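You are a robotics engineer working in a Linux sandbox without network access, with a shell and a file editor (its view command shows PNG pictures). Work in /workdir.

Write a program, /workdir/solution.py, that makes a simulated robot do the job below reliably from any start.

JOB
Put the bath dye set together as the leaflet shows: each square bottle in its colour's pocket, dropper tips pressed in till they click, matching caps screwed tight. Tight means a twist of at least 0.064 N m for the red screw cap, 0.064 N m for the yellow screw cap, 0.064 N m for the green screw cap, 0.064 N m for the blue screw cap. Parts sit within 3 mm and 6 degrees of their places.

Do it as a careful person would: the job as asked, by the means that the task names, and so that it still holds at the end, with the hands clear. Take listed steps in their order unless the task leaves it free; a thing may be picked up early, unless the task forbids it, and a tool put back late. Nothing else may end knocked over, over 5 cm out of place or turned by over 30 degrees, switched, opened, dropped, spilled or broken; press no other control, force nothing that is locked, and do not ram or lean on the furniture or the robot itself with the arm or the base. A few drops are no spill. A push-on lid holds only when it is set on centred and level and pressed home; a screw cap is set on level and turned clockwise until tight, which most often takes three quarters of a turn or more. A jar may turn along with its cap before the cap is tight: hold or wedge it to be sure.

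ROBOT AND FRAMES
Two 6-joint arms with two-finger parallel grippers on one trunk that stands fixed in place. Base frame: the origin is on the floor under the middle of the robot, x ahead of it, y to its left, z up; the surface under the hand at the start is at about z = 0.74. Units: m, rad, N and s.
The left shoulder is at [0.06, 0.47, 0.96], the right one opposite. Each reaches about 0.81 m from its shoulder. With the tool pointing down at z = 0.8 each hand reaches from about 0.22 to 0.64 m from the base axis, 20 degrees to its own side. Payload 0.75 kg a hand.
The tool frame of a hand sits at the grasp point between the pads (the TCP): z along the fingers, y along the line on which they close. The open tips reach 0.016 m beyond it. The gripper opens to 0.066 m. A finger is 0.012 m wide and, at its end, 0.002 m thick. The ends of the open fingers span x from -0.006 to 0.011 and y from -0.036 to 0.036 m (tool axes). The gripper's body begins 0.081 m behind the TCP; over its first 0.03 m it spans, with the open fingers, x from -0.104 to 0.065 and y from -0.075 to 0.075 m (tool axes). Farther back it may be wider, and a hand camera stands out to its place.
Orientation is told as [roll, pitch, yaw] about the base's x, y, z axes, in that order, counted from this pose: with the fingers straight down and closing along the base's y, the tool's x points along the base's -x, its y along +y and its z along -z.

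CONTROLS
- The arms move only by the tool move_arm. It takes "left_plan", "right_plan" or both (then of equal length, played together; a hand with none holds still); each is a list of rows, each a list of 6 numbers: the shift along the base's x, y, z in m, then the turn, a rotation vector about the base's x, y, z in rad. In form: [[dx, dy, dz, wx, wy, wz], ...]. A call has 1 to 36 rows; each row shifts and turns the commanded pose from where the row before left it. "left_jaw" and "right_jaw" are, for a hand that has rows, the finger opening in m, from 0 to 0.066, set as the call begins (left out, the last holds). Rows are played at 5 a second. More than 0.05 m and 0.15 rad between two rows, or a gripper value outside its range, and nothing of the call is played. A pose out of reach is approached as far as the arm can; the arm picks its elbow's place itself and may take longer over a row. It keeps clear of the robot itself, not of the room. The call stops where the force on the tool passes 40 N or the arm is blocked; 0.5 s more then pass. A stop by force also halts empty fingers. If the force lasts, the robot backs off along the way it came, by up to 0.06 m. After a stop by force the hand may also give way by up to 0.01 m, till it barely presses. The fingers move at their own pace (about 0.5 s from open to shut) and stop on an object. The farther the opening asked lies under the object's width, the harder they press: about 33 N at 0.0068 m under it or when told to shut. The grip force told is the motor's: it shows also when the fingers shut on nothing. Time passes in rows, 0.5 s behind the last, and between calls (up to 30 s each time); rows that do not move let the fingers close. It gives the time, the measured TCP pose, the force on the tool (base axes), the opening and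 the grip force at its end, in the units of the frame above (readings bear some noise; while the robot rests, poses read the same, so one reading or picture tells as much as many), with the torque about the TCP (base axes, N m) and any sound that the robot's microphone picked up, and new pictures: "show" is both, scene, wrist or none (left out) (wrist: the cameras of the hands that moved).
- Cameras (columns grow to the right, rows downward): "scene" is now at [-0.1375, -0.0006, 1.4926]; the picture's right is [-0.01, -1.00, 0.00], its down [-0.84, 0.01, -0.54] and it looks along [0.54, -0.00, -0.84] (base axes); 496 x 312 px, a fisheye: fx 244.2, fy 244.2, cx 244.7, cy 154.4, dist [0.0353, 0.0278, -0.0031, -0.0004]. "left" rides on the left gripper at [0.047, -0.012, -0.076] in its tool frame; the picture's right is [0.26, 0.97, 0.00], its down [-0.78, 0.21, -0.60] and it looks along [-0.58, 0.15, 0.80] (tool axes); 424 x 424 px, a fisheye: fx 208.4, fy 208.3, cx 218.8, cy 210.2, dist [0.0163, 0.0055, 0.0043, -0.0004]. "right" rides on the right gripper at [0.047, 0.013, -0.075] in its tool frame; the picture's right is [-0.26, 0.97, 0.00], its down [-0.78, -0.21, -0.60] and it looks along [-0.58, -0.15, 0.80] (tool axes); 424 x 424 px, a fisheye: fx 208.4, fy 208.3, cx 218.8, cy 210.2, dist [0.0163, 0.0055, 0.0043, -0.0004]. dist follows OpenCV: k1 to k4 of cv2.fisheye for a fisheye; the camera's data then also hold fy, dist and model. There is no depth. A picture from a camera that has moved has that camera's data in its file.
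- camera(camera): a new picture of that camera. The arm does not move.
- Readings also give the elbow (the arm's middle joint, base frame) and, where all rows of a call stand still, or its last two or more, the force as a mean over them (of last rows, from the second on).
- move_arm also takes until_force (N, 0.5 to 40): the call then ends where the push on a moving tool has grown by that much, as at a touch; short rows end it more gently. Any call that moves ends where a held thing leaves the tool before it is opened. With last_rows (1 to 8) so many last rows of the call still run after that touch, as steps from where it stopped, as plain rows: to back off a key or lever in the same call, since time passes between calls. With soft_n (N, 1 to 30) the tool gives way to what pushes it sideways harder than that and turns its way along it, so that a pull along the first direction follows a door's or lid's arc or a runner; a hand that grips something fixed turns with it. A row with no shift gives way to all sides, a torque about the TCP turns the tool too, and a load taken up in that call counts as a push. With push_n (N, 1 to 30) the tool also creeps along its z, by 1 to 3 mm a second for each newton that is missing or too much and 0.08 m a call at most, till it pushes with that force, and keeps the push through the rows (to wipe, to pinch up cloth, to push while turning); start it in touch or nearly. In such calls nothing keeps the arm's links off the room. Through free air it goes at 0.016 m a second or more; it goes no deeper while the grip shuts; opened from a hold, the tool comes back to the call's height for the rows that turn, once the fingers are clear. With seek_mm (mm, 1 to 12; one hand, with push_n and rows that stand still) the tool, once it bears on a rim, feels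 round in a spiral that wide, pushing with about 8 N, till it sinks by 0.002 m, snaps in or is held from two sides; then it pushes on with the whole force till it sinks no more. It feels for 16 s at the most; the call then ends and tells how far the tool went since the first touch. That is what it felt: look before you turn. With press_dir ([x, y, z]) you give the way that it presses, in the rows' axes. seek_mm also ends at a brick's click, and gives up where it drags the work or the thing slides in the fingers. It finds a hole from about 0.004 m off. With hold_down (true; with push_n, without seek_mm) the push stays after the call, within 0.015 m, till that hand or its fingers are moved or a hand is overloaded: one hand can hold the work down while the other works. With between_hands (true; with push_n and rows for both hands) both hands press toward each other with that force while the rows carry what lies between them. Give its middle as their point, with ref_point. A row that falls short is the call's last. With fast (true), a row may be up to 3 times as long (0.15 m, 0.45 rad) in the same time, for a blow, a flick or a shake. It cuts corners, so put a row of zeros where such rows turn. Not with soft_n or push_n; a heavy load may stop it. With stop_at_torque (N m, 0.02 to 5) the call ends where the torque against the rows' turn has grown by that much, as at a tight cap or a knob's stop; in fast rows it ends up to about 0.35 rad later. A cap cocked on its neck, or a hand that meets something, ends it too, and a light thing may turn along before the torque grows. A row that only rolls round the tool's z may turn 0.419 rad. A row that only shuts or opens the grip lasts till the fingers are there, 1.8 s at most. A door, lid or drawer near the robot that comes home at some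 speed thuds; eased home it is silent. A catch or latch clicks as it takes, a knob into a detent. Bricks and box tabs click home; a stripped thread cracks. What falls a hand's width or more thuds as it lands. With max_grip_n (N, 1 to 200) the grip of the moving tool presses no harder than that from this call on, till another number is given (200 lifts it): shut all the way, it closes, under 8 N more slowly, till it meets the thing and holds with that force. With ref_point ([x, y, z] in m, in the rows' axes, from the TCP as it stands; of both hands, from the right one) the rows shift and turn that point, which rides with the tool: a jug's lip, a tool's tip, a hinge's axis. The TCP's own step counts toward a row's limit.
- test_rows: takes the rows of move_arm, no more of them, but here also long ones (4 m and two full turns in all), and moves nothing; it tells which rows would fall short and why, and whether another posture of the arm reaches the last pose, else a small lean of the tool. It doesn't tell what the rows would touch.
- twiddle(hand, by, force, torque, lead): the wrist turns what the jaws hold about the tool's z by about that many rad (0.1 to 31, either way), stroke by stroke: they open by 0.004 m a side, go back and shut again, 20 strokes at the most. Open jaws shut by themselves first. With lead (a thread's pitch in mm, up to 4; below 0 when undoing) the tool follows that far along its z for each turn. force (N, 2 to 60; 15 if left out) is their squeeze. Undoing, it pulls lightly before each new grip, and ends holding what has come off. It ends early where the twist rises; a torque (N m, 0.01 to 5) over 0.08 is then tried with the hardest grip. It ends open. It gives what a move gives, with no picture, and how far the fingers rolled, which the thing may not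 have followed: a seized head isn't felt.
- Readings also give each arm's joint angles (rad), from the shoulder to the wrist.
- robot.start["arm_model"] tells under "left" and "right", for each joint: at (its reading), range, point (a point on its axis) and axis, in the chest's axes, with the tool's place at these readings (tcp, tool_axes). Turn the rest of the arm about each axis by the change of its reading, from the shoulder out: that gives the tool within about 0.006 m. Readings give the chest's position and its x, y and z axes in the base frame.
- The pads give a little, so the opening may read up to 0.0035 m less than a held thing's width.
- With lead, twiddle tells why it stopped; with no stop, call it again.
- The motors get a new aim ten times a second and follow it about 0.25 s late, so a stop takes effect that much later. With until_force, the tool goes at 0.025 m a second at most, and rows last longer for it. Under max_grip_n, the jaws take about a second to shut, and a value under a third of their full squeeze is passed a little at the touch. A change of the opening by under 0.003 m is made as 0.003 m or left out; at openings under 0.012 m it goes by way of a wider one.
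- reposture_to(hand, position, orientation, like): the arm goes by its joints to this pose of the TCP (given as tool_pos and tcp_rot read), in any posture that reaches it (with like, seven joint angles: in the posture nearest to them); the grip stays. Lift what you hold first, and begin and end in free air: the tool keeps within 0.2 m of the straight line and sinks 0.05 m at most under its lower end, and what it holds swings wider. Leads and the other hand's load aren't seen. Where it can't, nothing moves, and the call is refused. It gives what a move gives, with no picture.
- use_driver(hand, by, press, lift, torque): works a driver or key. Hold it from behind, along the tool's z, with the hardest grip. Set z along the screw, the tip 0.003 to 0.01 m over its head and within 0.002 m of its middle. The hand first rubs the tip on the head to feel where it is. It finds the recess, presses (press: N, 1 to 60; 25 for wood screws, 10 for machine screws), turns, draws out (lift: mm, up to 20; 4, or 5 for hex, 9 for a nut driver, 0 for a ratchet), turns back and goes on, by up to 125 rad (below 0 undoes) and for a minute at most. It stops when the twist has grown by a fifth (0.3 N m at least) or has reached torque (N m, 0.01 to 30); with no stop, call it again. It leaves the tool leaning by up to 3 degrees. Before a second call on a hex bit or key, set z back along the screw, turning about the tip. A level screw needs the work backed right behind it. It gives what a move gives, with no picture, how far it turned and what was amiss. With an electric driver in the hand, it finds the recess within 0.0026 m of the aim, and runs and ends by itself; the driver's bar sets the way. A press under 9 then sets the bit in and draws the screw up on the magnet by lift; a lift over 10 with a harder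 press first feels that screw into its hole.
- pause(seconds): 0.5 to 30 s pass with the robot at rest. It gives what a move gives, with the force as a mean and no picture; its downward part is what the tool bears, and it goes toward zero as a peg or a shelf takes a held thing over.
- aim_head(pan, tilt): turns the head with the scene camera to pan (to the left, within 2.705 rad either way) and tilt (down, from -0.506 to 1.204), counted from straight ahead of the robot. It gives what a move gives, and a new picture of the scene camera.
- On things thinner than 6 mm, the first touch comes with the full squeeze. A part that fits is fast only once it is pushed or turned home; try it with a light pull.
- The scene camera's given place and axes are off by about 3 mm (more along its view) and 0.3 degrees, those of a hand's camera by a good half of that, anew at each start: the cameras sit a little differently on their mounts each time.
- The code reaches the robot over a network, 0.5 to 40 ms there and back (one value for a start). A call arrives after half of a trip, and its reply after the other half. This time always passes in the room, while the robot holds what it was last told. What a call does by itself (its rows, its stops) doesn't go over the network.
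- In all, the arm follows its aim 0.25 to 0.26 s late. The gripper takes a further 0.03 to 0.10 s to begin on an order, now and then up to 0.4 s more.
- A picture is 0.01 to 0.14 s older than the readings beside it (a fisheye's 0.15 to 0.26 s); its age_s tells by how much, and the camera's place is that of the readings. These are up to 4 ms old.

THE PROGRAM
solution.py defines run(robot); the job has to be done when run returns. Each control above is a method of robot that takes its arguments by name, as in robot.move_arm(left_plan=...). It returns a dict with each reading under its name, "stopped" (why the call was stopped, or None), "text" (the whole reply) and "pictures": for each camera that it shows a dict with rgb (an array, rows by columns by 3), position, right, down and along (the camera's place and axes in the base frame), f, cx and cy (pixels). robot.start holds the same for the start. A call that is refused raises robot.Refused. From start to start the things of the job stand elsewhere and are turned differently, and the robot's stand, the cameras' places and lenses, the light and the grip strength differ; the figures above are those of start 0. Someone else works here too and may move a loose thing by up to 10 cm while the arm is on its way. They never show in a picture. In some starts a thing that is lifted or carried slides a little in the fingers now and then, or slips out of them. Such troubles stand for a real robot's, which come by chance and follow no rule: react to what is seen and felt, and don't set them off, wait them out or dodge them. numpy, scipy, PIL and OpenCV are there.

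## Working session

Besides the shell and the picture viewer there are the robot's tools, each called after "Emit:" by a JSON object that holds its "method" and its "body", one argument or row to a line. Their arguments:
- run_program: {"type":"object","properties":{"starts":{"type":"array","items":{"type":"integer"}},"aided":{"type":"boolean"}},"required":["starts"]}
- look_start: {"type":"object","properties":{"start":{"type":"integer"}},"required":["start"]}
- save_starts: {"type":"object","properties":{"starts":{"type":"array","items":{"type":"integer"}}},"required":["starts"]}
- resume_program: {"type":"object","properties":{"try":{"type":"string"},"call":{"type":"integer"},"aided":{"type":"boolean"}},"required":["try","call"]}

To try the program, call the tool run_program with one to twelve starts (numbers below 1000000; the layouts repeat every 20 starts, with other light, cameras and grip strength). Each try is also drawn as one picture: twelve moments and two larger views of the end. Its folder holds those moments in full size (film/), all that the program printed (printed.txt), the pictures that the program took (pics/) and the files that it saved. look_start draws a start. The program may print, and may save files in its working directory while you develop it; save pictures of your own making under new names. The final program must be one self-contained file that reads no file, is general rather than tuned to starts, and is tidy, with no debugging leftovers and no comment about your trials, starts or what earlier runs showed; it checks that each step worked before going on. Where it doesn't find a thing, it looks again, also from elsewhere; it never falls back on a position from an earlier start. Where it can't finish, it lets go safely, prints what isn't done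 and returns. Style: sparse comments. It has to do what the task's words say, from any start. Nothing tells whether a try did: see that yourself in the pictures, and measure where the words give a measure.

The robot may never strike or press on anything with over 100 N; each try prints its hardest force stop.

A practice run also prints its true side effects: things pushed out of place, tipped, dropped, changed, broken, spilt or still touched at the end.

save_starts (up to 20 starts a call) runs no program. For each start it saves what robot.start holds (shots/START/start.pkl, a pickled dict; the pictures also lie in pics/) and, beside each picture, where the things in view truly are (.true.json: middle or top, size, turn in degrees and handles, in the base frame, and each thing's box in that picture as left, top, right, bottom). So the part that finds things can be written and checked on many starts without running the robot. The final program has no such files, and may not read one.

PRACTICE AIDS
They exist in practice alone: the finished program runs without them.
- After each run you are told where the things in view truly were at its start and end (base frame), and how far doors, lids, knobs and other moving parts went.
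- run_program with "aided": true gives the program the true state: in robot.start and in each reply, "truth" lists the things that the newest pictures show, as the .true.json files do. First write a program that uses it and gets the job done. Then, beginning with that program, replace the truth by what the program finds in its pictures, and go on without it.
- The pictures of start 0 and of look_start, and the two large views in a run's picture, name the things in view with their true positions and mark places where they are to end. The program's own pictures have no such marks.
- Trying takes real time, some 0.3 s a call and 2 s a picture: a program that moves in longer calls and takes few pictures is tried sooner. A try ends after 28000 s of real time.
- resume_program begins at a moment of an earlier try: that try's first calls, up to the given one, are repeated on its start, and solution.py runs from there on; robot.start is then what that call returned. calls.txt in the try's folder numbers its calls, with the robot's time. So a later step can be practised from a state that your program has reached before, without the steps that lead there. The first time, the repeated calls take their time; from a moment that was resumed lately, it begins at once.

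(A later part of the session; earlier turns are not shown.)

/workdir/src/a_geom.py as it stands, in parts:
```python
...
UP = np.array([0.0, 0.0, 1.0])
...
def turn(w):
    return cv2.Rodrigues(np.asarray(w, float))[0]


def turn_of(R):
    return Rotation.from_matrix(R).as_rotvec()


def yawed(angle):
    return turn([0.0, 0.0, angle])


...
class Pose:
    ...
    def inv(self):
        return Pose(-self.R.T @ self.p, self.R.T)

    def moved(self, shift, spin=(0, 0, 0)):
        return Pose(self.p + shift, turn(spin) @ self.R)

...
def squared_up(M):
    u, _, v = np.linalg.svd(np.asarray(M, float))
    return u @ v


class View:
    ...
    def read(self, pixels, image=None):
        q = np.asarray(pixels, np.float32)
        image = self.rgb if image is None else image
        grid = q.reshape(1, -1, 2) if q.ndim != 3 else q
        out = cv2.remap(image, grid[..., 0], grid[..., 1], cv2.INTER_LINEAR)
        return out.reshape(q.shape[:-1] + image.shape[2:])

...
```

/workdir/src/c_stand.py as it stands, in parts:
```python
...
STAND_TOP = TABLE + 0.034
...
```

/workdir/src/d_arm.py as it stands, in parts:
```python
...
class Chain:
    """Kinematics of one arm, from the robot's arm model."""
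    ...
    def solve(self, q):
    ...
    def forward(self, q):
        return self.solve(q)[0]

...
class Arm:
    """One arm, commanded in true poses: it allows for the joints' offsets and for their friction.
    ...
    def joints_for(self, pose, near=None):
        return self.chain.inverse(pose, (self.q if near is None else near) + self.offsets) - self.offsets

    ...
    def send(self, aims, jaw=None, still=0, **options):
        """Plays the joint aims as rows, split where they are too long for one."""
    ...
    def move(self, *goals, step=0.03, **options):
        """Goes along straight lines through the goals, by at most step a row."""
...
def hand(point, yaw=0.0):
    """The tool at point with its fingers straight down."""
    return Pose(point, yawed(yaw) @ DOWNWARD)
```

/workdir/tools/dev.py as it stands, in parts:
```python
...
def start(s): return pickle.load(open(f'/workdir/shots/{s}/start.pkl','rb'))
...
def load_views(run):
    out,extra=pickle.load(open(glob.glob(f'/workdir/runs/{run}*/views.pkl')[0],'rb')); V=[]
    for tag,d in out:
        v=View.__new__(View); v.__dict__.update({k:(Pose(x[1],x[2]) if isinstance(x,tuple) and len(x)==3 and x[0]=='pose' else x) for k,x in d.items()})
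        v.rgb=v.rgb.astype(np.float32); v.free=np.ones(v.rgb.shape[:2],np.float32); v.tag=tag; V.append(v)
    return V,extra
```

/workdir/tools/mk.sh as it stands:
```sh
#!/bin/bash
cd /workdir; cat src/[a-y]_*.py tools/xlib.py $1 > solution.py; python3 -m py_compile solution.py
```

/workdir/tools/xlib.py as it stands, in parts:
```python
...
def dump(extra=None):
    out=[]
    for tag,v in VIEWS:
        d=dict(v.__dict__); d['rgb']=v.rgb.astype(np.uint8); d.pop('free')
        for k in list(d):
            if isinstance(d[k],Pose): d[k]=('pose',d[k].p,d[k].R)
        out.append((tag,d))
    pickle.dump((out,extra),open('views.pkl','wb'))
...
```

View /workdir/view/f.png

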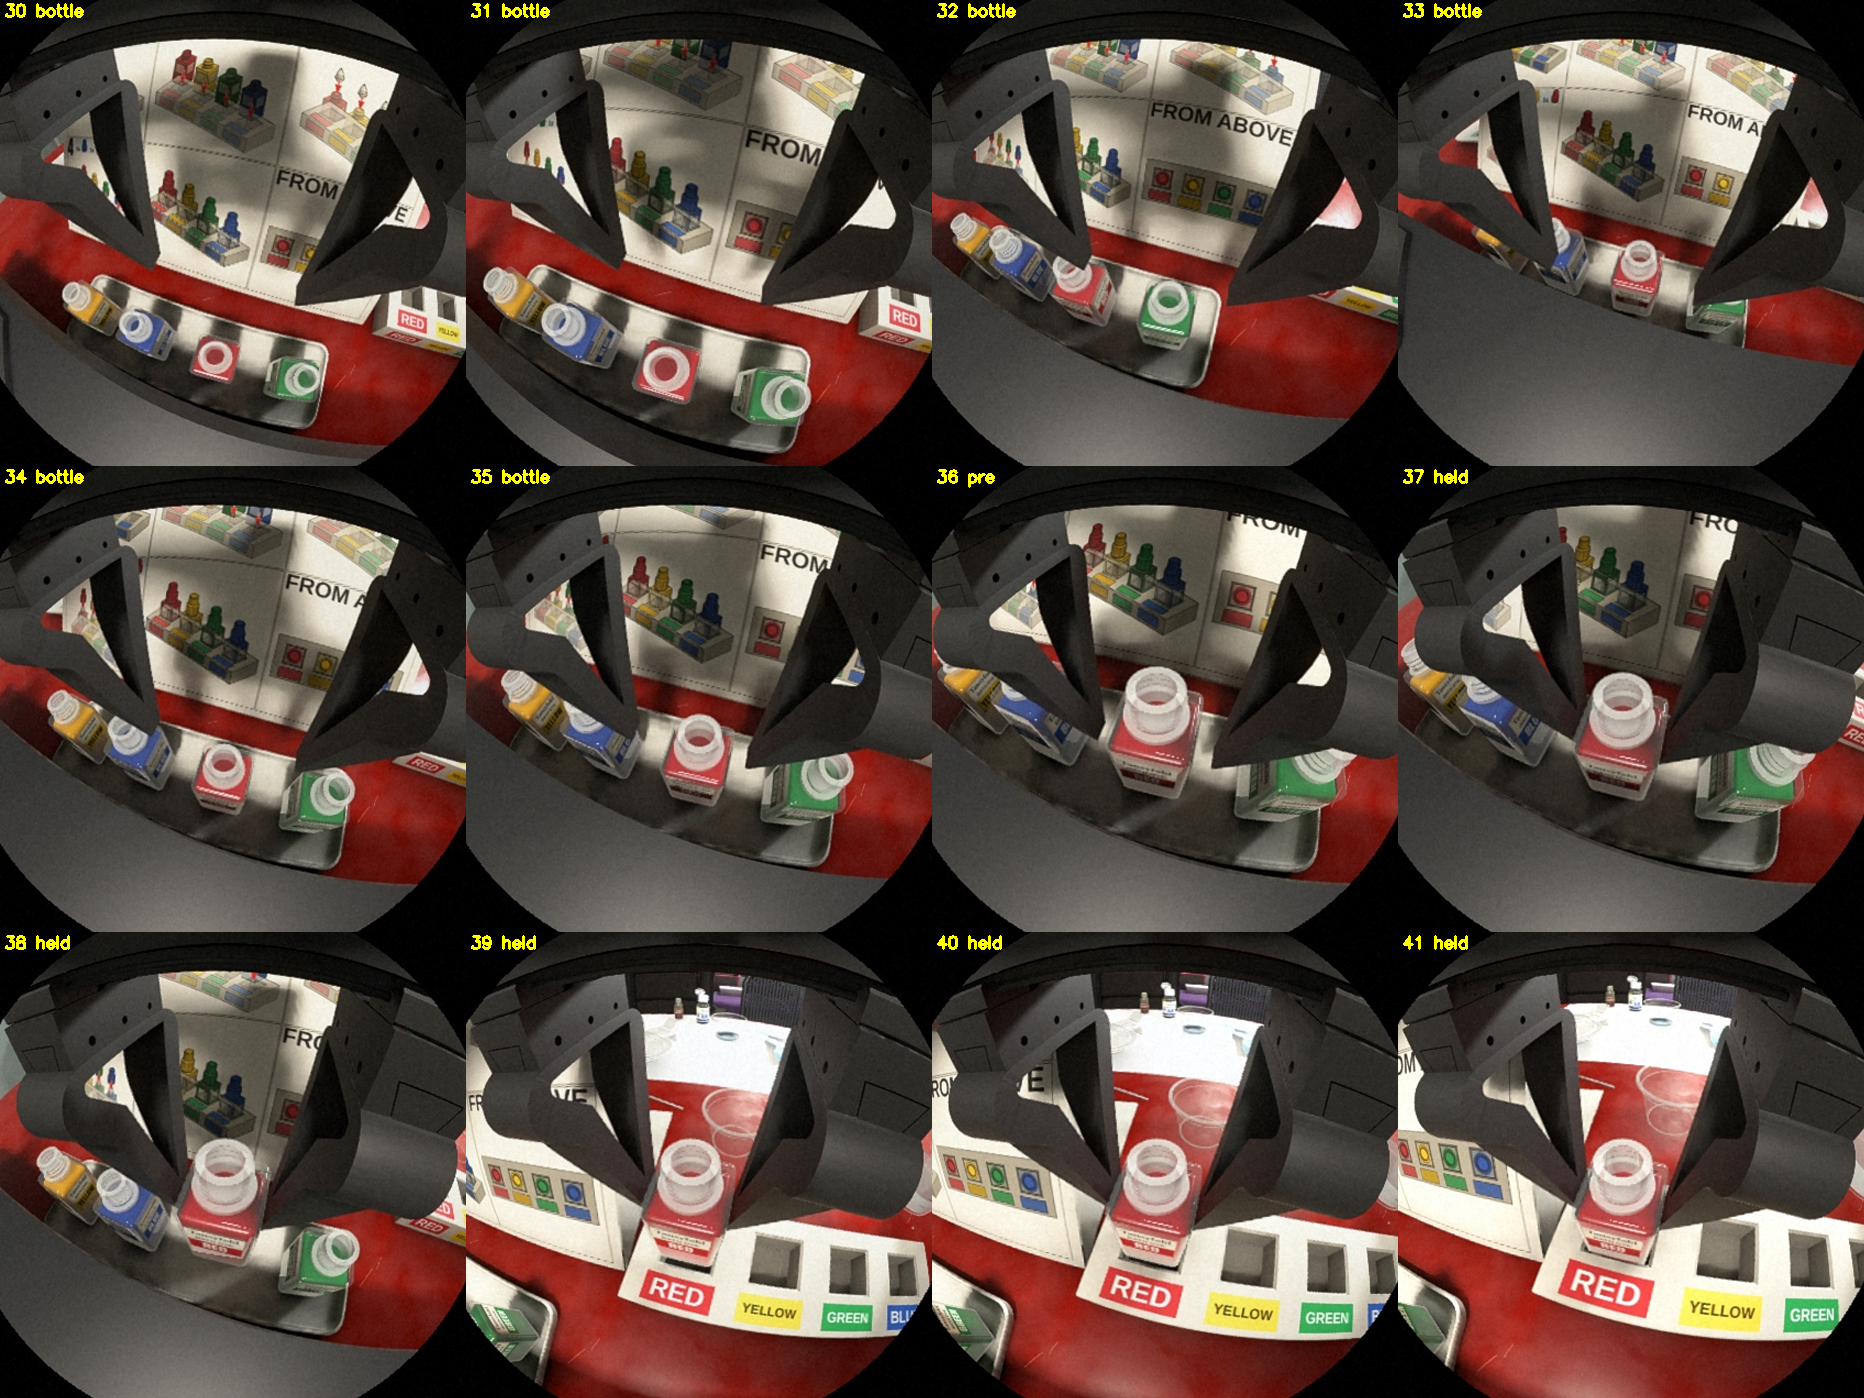

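```bash
cd /workdir && cat > tools/t7.py <<'E'
exec(open('/workdir/tools/dev.py').read())
from scipy.optimize import least_squares
V,ex=load_views('007'); st=start(7)
C=[v for v in V if v.tag=='cal']
chest=Pose(st["chest position"],squared_up(np.array(st["chest axes"]).T))
def grav(ch,q):
    tool,J=ch.solve(q); r=tool.p-ch.shoulder; 
    # torque proxies
    link,pts,axs=Pose((0,0,0)),[],[]
    for axis,point,angle in zip(ch.axes,ch.points,q-ch.rest):
        pts.append(link(point)); axs.append(link.R@axis); R=turn(axis*angle); link=link@Pose(point-R@point,R)
    m=[(1,(pts[1]+pts[2])/2,1.4),(2,(pts[2]+pts[4])/2,1.0),(3,pts[4],0.8),(5,tool([0,0,-0.11]),0.8)]
    return np.array([sum(np.cross(axs[j],p-pts[j])[2]*-9.81*k for n,p,k in m if n>=j) for j in range(6)])
for side,S in (('left',C[:15]),('right',C[15:])):
    ch=Chain(st['arm_model'][side],chest); mount=Pose(ex[side][1],ex[side][2])
    G=np.array([grav(ch,v.q) for v in S]); Gm=G.mean(0); print('G',Gm,G.std(0)); qm=np.mean([v.q for v in S],0)
    print('lag',*[np.round((v.aim_q-v.q)*1e3) for v in S],sep='\n')
    W=[np.linalg.cholesky(np.linalg.inv(np.linalg.inv(v.info+np.eye(6))+np.diag([1e-4]*3+[1e-3]*3)**2)).T for v in S]
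    play=np.array([3,22,9,3,4,3.5])*1e-3; lagm=np.mean([v.aim_q-v.q for v in S],0)
    blocks={'off':(6,[.015,.015,.015,.06,.06,.06]),'stand':(4,[.001,.001,.001,.008]),'mount':(6,[.001]*3+[.003]*3),'sag':(6,[.01]*6),'back':(6,[.01]*6),'scale':(6,[.02]*6),'base':(6,[.005]*3+[.02]*3)}
    for use in (['off','stand'],['off','stand','mount'],['off','stand','sag'],['off','stand','back'],['off','stand','scale'],['off','stand','base'],['off','stand','mount','back'],['off','stand','mount','sag','back'],['off','stand','mount','scale','back'],list(blocks)):
        sp=np.concatenate([blocks[u][1] for u in use])
        def un(x):
            d={k:np.zeros(b[0]) for k,b in blocks.items()}; i=0
            for u in use: d[u]=x[i:i+blocks[u][0]]; i+=blocks[u][0]
            return d
        def errs(x):
            d=un(x); P=Pose([.331,-.03,STAND_TOP],yawed(np.radians(-94))).moved(d['stand'][:3],d['stand'][3]*UP); out=[]
            for v,g in zip(S,G):
                q=v.q+d['off']+d['sag']*(g-Gm)+d['back']*np.clip((v.aim_q-v.q-lagm)/play*2,-1,1)+d['scale']*(v.q-qm)
                B=Pose(ch.shoulder+d['base'][:3],turn(d['base'][3:]))@Pose(-ch.shoulder)
                e=P.inv()@B@ch.forward(q)@Pose(d['mount'][:3],turn(d['mount'][3:]))@mount@v.seen; out.append(np.r_[e.p,turn_of(e.R)])
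            return np.array(out)
        o=least_squares(lambda x:np.concatenate([w@e for w,e in zip(W,errs(x))]+[x/sp]),np.zeros(len(sp)),x_scale=sp)
        e=errs(o.x); print(side,use[2:],'chi2 %.0f'%(2*o.cost),e[:,:3].std(0)*1e3,np.degrees(e[:,3:].std(0))); print('      ',{k:np.round(x*1e3,1).tolist() for k,x in un(o.x).items() if k in use})
E
python3 tools/t7.py
```

```text
G [ 0.   13.46  5.88  0.02 -0.   -0.  ] [0.   0.89 0.17 0.07 0.03 0.  ]
lag
[ -1. -20.   1.   1.  -9.  -4.]
[ -5. -15.   5.  15. -19.  -9.]
[  4.  26. -21. -16.   1.   8.]
[  2. -14.  -1.   2.  -8.   5.]
[-10.  17.  10.  27. -25. -19.]
[  5.  16.  -2. -27. -17.   8.]
[  2. -13.   0.  -5. -10.   2.]
[ -4.  40. -48.   8.  24.  -4.]
[  2. -12. -12.  -3.   0.   6.]
[ -5.  38. -41.   5.  22.  -8.]
[  2. -15.   6. -24. -17.   6.]
[ -6.  21. -24.  18.   6.  -9.]
[ -7. -13. -19.   8.   5. -10.]
[ -6.  -9. -41.  -1.  19.  -8.]
[ -0.  32. -18.  -0.   2.  -1.]
left [] chi2 296 [0.4  0.27 0.52] [0.2  0.1  0.09]
       {'off': [-8.5, 1.4, -0.8, 21.4, 2.6, -27.6], 'stand': [0.6, -1.9, -2.1, 12.0]}
left ['mount'] chi2 231 [0.32 0.27 0.53] [0.27 0.07 0.09]
       {'off': [-8.5, 3.1, -4.2, 21.3, 8.2, -27.8], 'stand': [0.4, -1.6, 0.0, 11.7], 'mount': [0.1, 0.1, -2.0, 3.6, -2.9, 0.1]}
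left ['sag'] chi2 243 [0.37 0.29 0.43] [0.19 0.1  0.08]
       {'off': [-8.9, 3.9, -9.7, 22.0, 10.7, -29.4], 'stand': [0.9, -2.4, -1.1, 10.6], 'sag': [-0.0, 0.3, -4.3, 12.4, 1.7, 0.0]}
left ['back'] chi2 248 [0.34 0.29 0.52] [0.21 0.1  0.09]
       {'off': [-8.2, 0.3, -0.6, 21.1, 3.1, -26.4], 'stand': [0.6, -1.9, -1.6, 13.0], 'back': [-0.1, 0.0, 0.3, -0.9, 0.7, -0.0]}
left ['scale'] chi2 235 [0.31 0.28 0.44] [0.18 0.13 0.07]
       {'off': [-7.9, 6.8, -12.3, 20.8, 9.1, -25.2], 'stand': [1.2, -3.2, -1.7, 13.6], 'scale': [-7.9, -1.5, 1.0, -11.1, -4.6, -1.8]}
left ['base'] chi2 281 [0.38 0.27 0.55] [0.21 0.1  0.1 ]
       {'off': [-0.9, 5.4, -1.3, 21.1, 1.2, -27.9], 'stand': [-0.1, -0.1, -0.1, 5.6], 'base': [2.6, 3.6, 3.6, -1.8, 1.5, 1.6]}
left ['mount', 'back'] chi2 217 [0.31 0.27 0.52] [0.28 0.07 0.09]
       {'off': [-7.8, 2.4, -3.4, 20.3, 7.6, -26.7], 'stand': [0.4, -1.6, 0.0, 12.0], 'mount': [-0.0, 0.1, -1.9, 3.9, -1.6, 0.1], 'back': [-0.2, -0.1, 0.3, -0.4, 0.7, -0.0]}
left ['mount', 'sag', 'back'] chi2 159 [0.26 0.25 0.4 ] [0.31 0.09 0.08]
       {'off': [-8.9, 9.6, -16.0, 21.9, 16.4, -29.2], 'stand': [0.9, -2.5, -0.9, 11.0], 'mount': [-0.0, 0.1, -1.2, 6.1, -2.7, 0.1], 'sag': [-0.0, -0.5, -3.8, 13.3, -3.5, 0.0], 'back': [-0.3, 0.1, -0.1, -0.1, 0.2, -0.2]}
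left ['mount', 'scale', 'back'] chi2 166 [0.29 0.24 0.38] [0.32 0.11 0.06]
       {'off': [-8.0, 8.8, -18.1, 21.0, 18.9, -26.8], 'stand': [1.0, -2.7, -1.0, 12.6], 'mount': [-0.2, 0.1, -0.1, 6.7, -1.8, 0.1], 'back': [-0.3, 0.0, -0.3, -0.1, 0.1, -1.2], 'scale': [-1.4, -1.4, 4.2, -12.5, -2.1, -3.3]}
left ['mount', 'sag', 'back', 'scale', 'base'] chi2 127 [0.23 0.25 0.39] [0.27 0.09 0.06]
       {'off': [-1.0, 10.8, -14.3, 21.8, 13.7, -28.7], 'stand': [-0.1, -0.2, -0.1, 5.5], 'mount': [-0.2, -0.1, 0.1, 4.7, -1.7, 0.1], 'sag': [-0.0, -3.1, -2.2, 4.7, 2.1, -0.0], 'back': [-0.3, -0.0, -0.1, 0.1, 0.1, -1.0], 'scale': [-2.1, 16.7, -2.5, -10.9, -2.5, -2.8], 'base': [2.2, 4.4, 2.5, -2.0, 0.8, 1.7]}
G [ 0.   13.03  5.78 -0.01 -0.02 -0.  ] [0.   0.89 0.19 0.06 0.03 0.  ]
lag
[ -5.   2. -17.  12.   8. -11.]
[ -5. -43.  22.  13. -23.  -6.]
[ -2.   7. -15.   3.   7.  -1.]
[ -1. -35.   2.  15.  -7.  -4.]
[ -4.  -7.   6.  13. -24.  -2.]
[  2.   5. -19.  -4.  10.  -1.]
[  1. -31.  -0.  13.  -4.  -7.]
[ -8.  -3.  -4.  16.   0. -15.]
[ -2. -43.  16.   8. -18.  -3.]
[ -4.  11. -23.  15.  11.  -3.]
[ -8. -30.   3.   8.  -2. -16.]
[ -2.  -2.   0.  16. -17.  -1.]
[ -9. -44.  19.  18. -17. -18.]
[ -6. -40.  -6.  12.   1.  -9.]
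[-1.  5. -7. 10.  5. -1.]
right [] chi2 496 [0.45 0.44 0.47] [0.27 0.13 0.11]
       {'off': [11.5, 1.5, -7.2, -20.8, -11.4, 28.5], 'stand': [1.7, 1.5, 0.0, 17.1]}
right ['mount'] chi2 332 [0.36 0.24 0.49] [0.33 0.14 0.11]
       {'off': [12.5, 5.0, -13.5, -22.5, -3.5, 28.8], 'stand': [1.7, 1.4, 3.4, 18.2], 'mount': [-0.3, -0.1, -3.3, -5.0, -0.6, 0.1]}
right ['sag'] chi2 351 [0.4  0.31 0.49] [0.25 0.1  0.11]
       {'off': [11.8, -6.4, 1.6, -21.3, -11.1, 29.6], 'stand': [0.5, -0.3, 1.5, 16.7], 'sag': [-0.0, 0.4, 2.4, 21.3, -3.7, 0.0]}
right ['back'] chi2 289 [0.33 0.27 0.4 ] [0.3  0.12 0.1 ]
       {'off': [11.6, 5.8, -16.2, -20.6, -7.1, 29.0], 'stand': [2.4, 2.7, 0.5, 16.7], 'back': [-0.4, -0.3, 0.6, -2.0, 0.8, -0.2]}
right ['scale'] chi2 264 [0.29 0.29 0.49] [0.24 0.1  0.09]
       {'off': [12.0, -7.3, 6.1, -21.6, -16.1, 31.0], 'stand': [0.5, -0.3, 0.8, 15.4], 'scale': [-8.4, -4.3, -6.7, -16.7, 1.2, -2.7]}
right ['base'] chi2 486 [0.45 0.44 0.47] [0.27 0.14 0.11]
       {'off': [0.5, 3.4, -8.5, -20.6, -11.3, 27.7], 'stand': [0.3, -0.0, 0.0, 7.7], 'base': [-6.3, 1.0, -0.2, 0.5, -2.2, 0.8]}
right ['mount', 'back'] chi2 255 [0.31 0.2  0.4 ] [0.34 0.13 0.1 ]
       {'off': [12.3, 7.9, -18.3, -21.7, -3.4, 29.8], 'stand': [2.2, 2.4, 2.1, 16.9], 'mount': [-0.3, -0.2, -2.1, -3.6, -0.1, 0.1], 'back': [-0.4, -0.3, 0.5, -1.3, 0.9, -0.1]}
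right ['mount', 'sag', 'back'] chi2 231 [0.31 0.19 0.39] [0.33 0.11 0.11]
       {'off': [12.2, 4.3, -12.0, -21.4, -5.3, 29.9], 'stand': [1.6, 1.4, 0.5, 16.5], 'mount': [-0.3, -0.2, -0.4, -4.3, -1.2, 0.1], 'sag': [0.0, -0.1, 2.1, 15.5, 0.7, -0.0], 'back': [-0.3, -0.4, 0.3, -0.8, 0.7, -0.1]}
right ['mount', 'scale', 'back'] chi2 192 [0.27 0.2  0.38] [0.3  0.1  0.08]
       {'off': [12.1, -3.6, -0.3, -21.2, -9.9, 29.9], 'stand': [0.7, -0.0, 1.1, 16.2], 'mount': [-0.3, -0.1, -0.3, -3.6, -1.1, 0.1], 'back': [-0.2, -0.4, 0.5, -0.3, 0.9, 0.0], 'scale': [-1.6, -2.8, -6.6, -12.7, 0.3, -2.5]}
right ['mount', 'sag', 'back', 'scale', 'base'] chi2 159 [0.22 0.18 0.36] [0.3  0.1  0.08]
       {'off': [0.9, -9.3, 11.1, -21.2, -8.4, 29.0], 'stand': [0.2, -0.2, 0.2, 7.3], 'mount': [-0.4, 0.1, -0.1, -2.8, -0.0, 0.1], 'sag': [0.0, 0.3, -6.7, 1.7, 18.7, 0.0], 'back': [-0.2, -0.4, 0.9, -0.4, 1.2, 0.0], 'scale': [6.4, -3.4, -16.0, -13.1, 2.5, -2.2], 'base': [-4.0, 4.4, -5.3, 7.1, -6.6, 1.5]}
```

```bash
cd /workdir && cat > tools/e5.py <<'E'
def run(robot):
    a=Arm(robot,'left'); R=Arm(robot,'right'); R.move(hand([0.3,-0.4,1.0])); LOG=[]
    def log(tag):
        l=a.reply; LOG.append((tag,l['time_s'],a.aim_q.copy(),a.q.copy(),np.r_[a.force,l['left_moment']],np.array(l['left_joint angles']),a.aim.p,a.aim.R))
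    log('start')
    for n,p in enumerate(([0.33,0.1,0.88],[0.24,0.28,0.88],[0.33,-0.02,0.87])):
        a.move(hand(p)); log('go'); q0=a.aim_q.copy()
        for j,st in ((1,.008),(2,.005),(4,.003),(0,.002),(3,.003)):
            if n and j in(0,3): continue
            q=q0.copy()
            for d in [1]*8+[0]*2+[-1]*16+[0]*2+[1]*8:
                q=q.copy(); q[j]+=d*st; a.send([q]); log(f'{n}j{j}')
    a.move(hand([0.33,0.1,0.88]))
    for y in (0,.6,1.2,1.8,1.2,.6,0,-.6,-1.2,-1.8,-1.2,0):
        a.send([a.joints_for(hand([0.33,0.1,0.88],y))]); log('yaw')
    pickle.dump(LOG,open('log.pkl','wb'))
E
tools/mk.sh tools/e5.py
```

```text
(no output)
```

Emit:
{"method": "run_program", "body": {
  "starts": [7],
  "aided": true
}}

```text
start 7: the program ran to its end; ended at 326 s after 413 calls; force stops 0; side effects: none; picture: runs/008_start7/film.png
truly, at the start (base frame, m): dye stand middle [0.331, -0.03, 0.757], turned -94.0 degrees; red stock bottle middle [0.222, 0.261, 0.782], turned -85.0 degrees; yellow stock bottle middle [0.217, 0.393, 0.782], turned -93.0 degrees; green stock bottle middle [0.225, 0.195, 0.782], turned -84.0 degrees; blue stock bottle middle [0.22, 0.327, 0.782], turned -90.0 degrees; dropper tip middle [0.334, -0.273, 0.764], turned -90.0 degrees; red screw cap middle [0.271, -0.327, 0.764], turned -90.0 degrees; dropper tip middle [0.334, -0.329, 0.764], turned -90.0 degrees; yellow screw cap middle [0.27, -0.447, 0.764], turned -90.0 degrees; dropper tip middle [0.334, -0.385, 0.764], turned -90.0 degrees; green screw cap middle [0.271, -0.267, 0.764], turned -90.0 degrees; dropper tip middle [0.333, -0.441, 0.764], turned -90.0 degrees; blue screw cap middle [0.271, -0.387, 0.764], turned -90.0 degrees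; spare cup middle [0.465, -0.06, 0.763], turned -90.0 degrees; spare cup middle [0.48, 0.04, 0.763], turned -90.0 degrees; measuring jug middle [0.465, -0.225, 0.812], turned -90.0 degrees
truly, at the end (base frame, m): dye stand middle [0.331, -0.03, 0.757], turned -94.0 degrees; red stock bottle middle [0.222, 0.261, 0.782], turned -85.0 degrees; yellow stock bottle middle [0.217, 0.393, 0.782], turned -93.0 degrees; green stock bottle middle [0.225, 0.195, 0.782], turned -84.0 degrees; blue stock bottle middle [0.22, 0.327, 0.782], turned -90.0 degrees; dropper tip middle [0.334, -0.273, 0.764], turned -90.0 degrees; red screw cap middle [0.271, -0.327, 0.764], turned -90.0 degrees; dropper tip middle [0.334, -0.329, 0.764], turned -90.0 degrees; yellow screw cap middle [0.27, -0.447, 0.764], turned -90.0 degrees; dropper tip middle [0.334, -0.385, 0.764], turned -90.0 degrees; green screw cap middle [0.271, -0.267, 0.764], turned -90.0 degrees; dropper tip middle [0.333, -0.441, 0.764], turned -90.0 degrees; blue screw cap middle [0.271, -0.387, 0.764], turned -90.0 degrees; spare cup middle [0.48, 0.04, 0.763], turned -90.0 degrees; dye set leaflet middle [0.4, 0.329, 0.873], turned -89.0 degrees; spare cup middle [0.465, -0.06, 0.763], turned -90.0 degrees
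```

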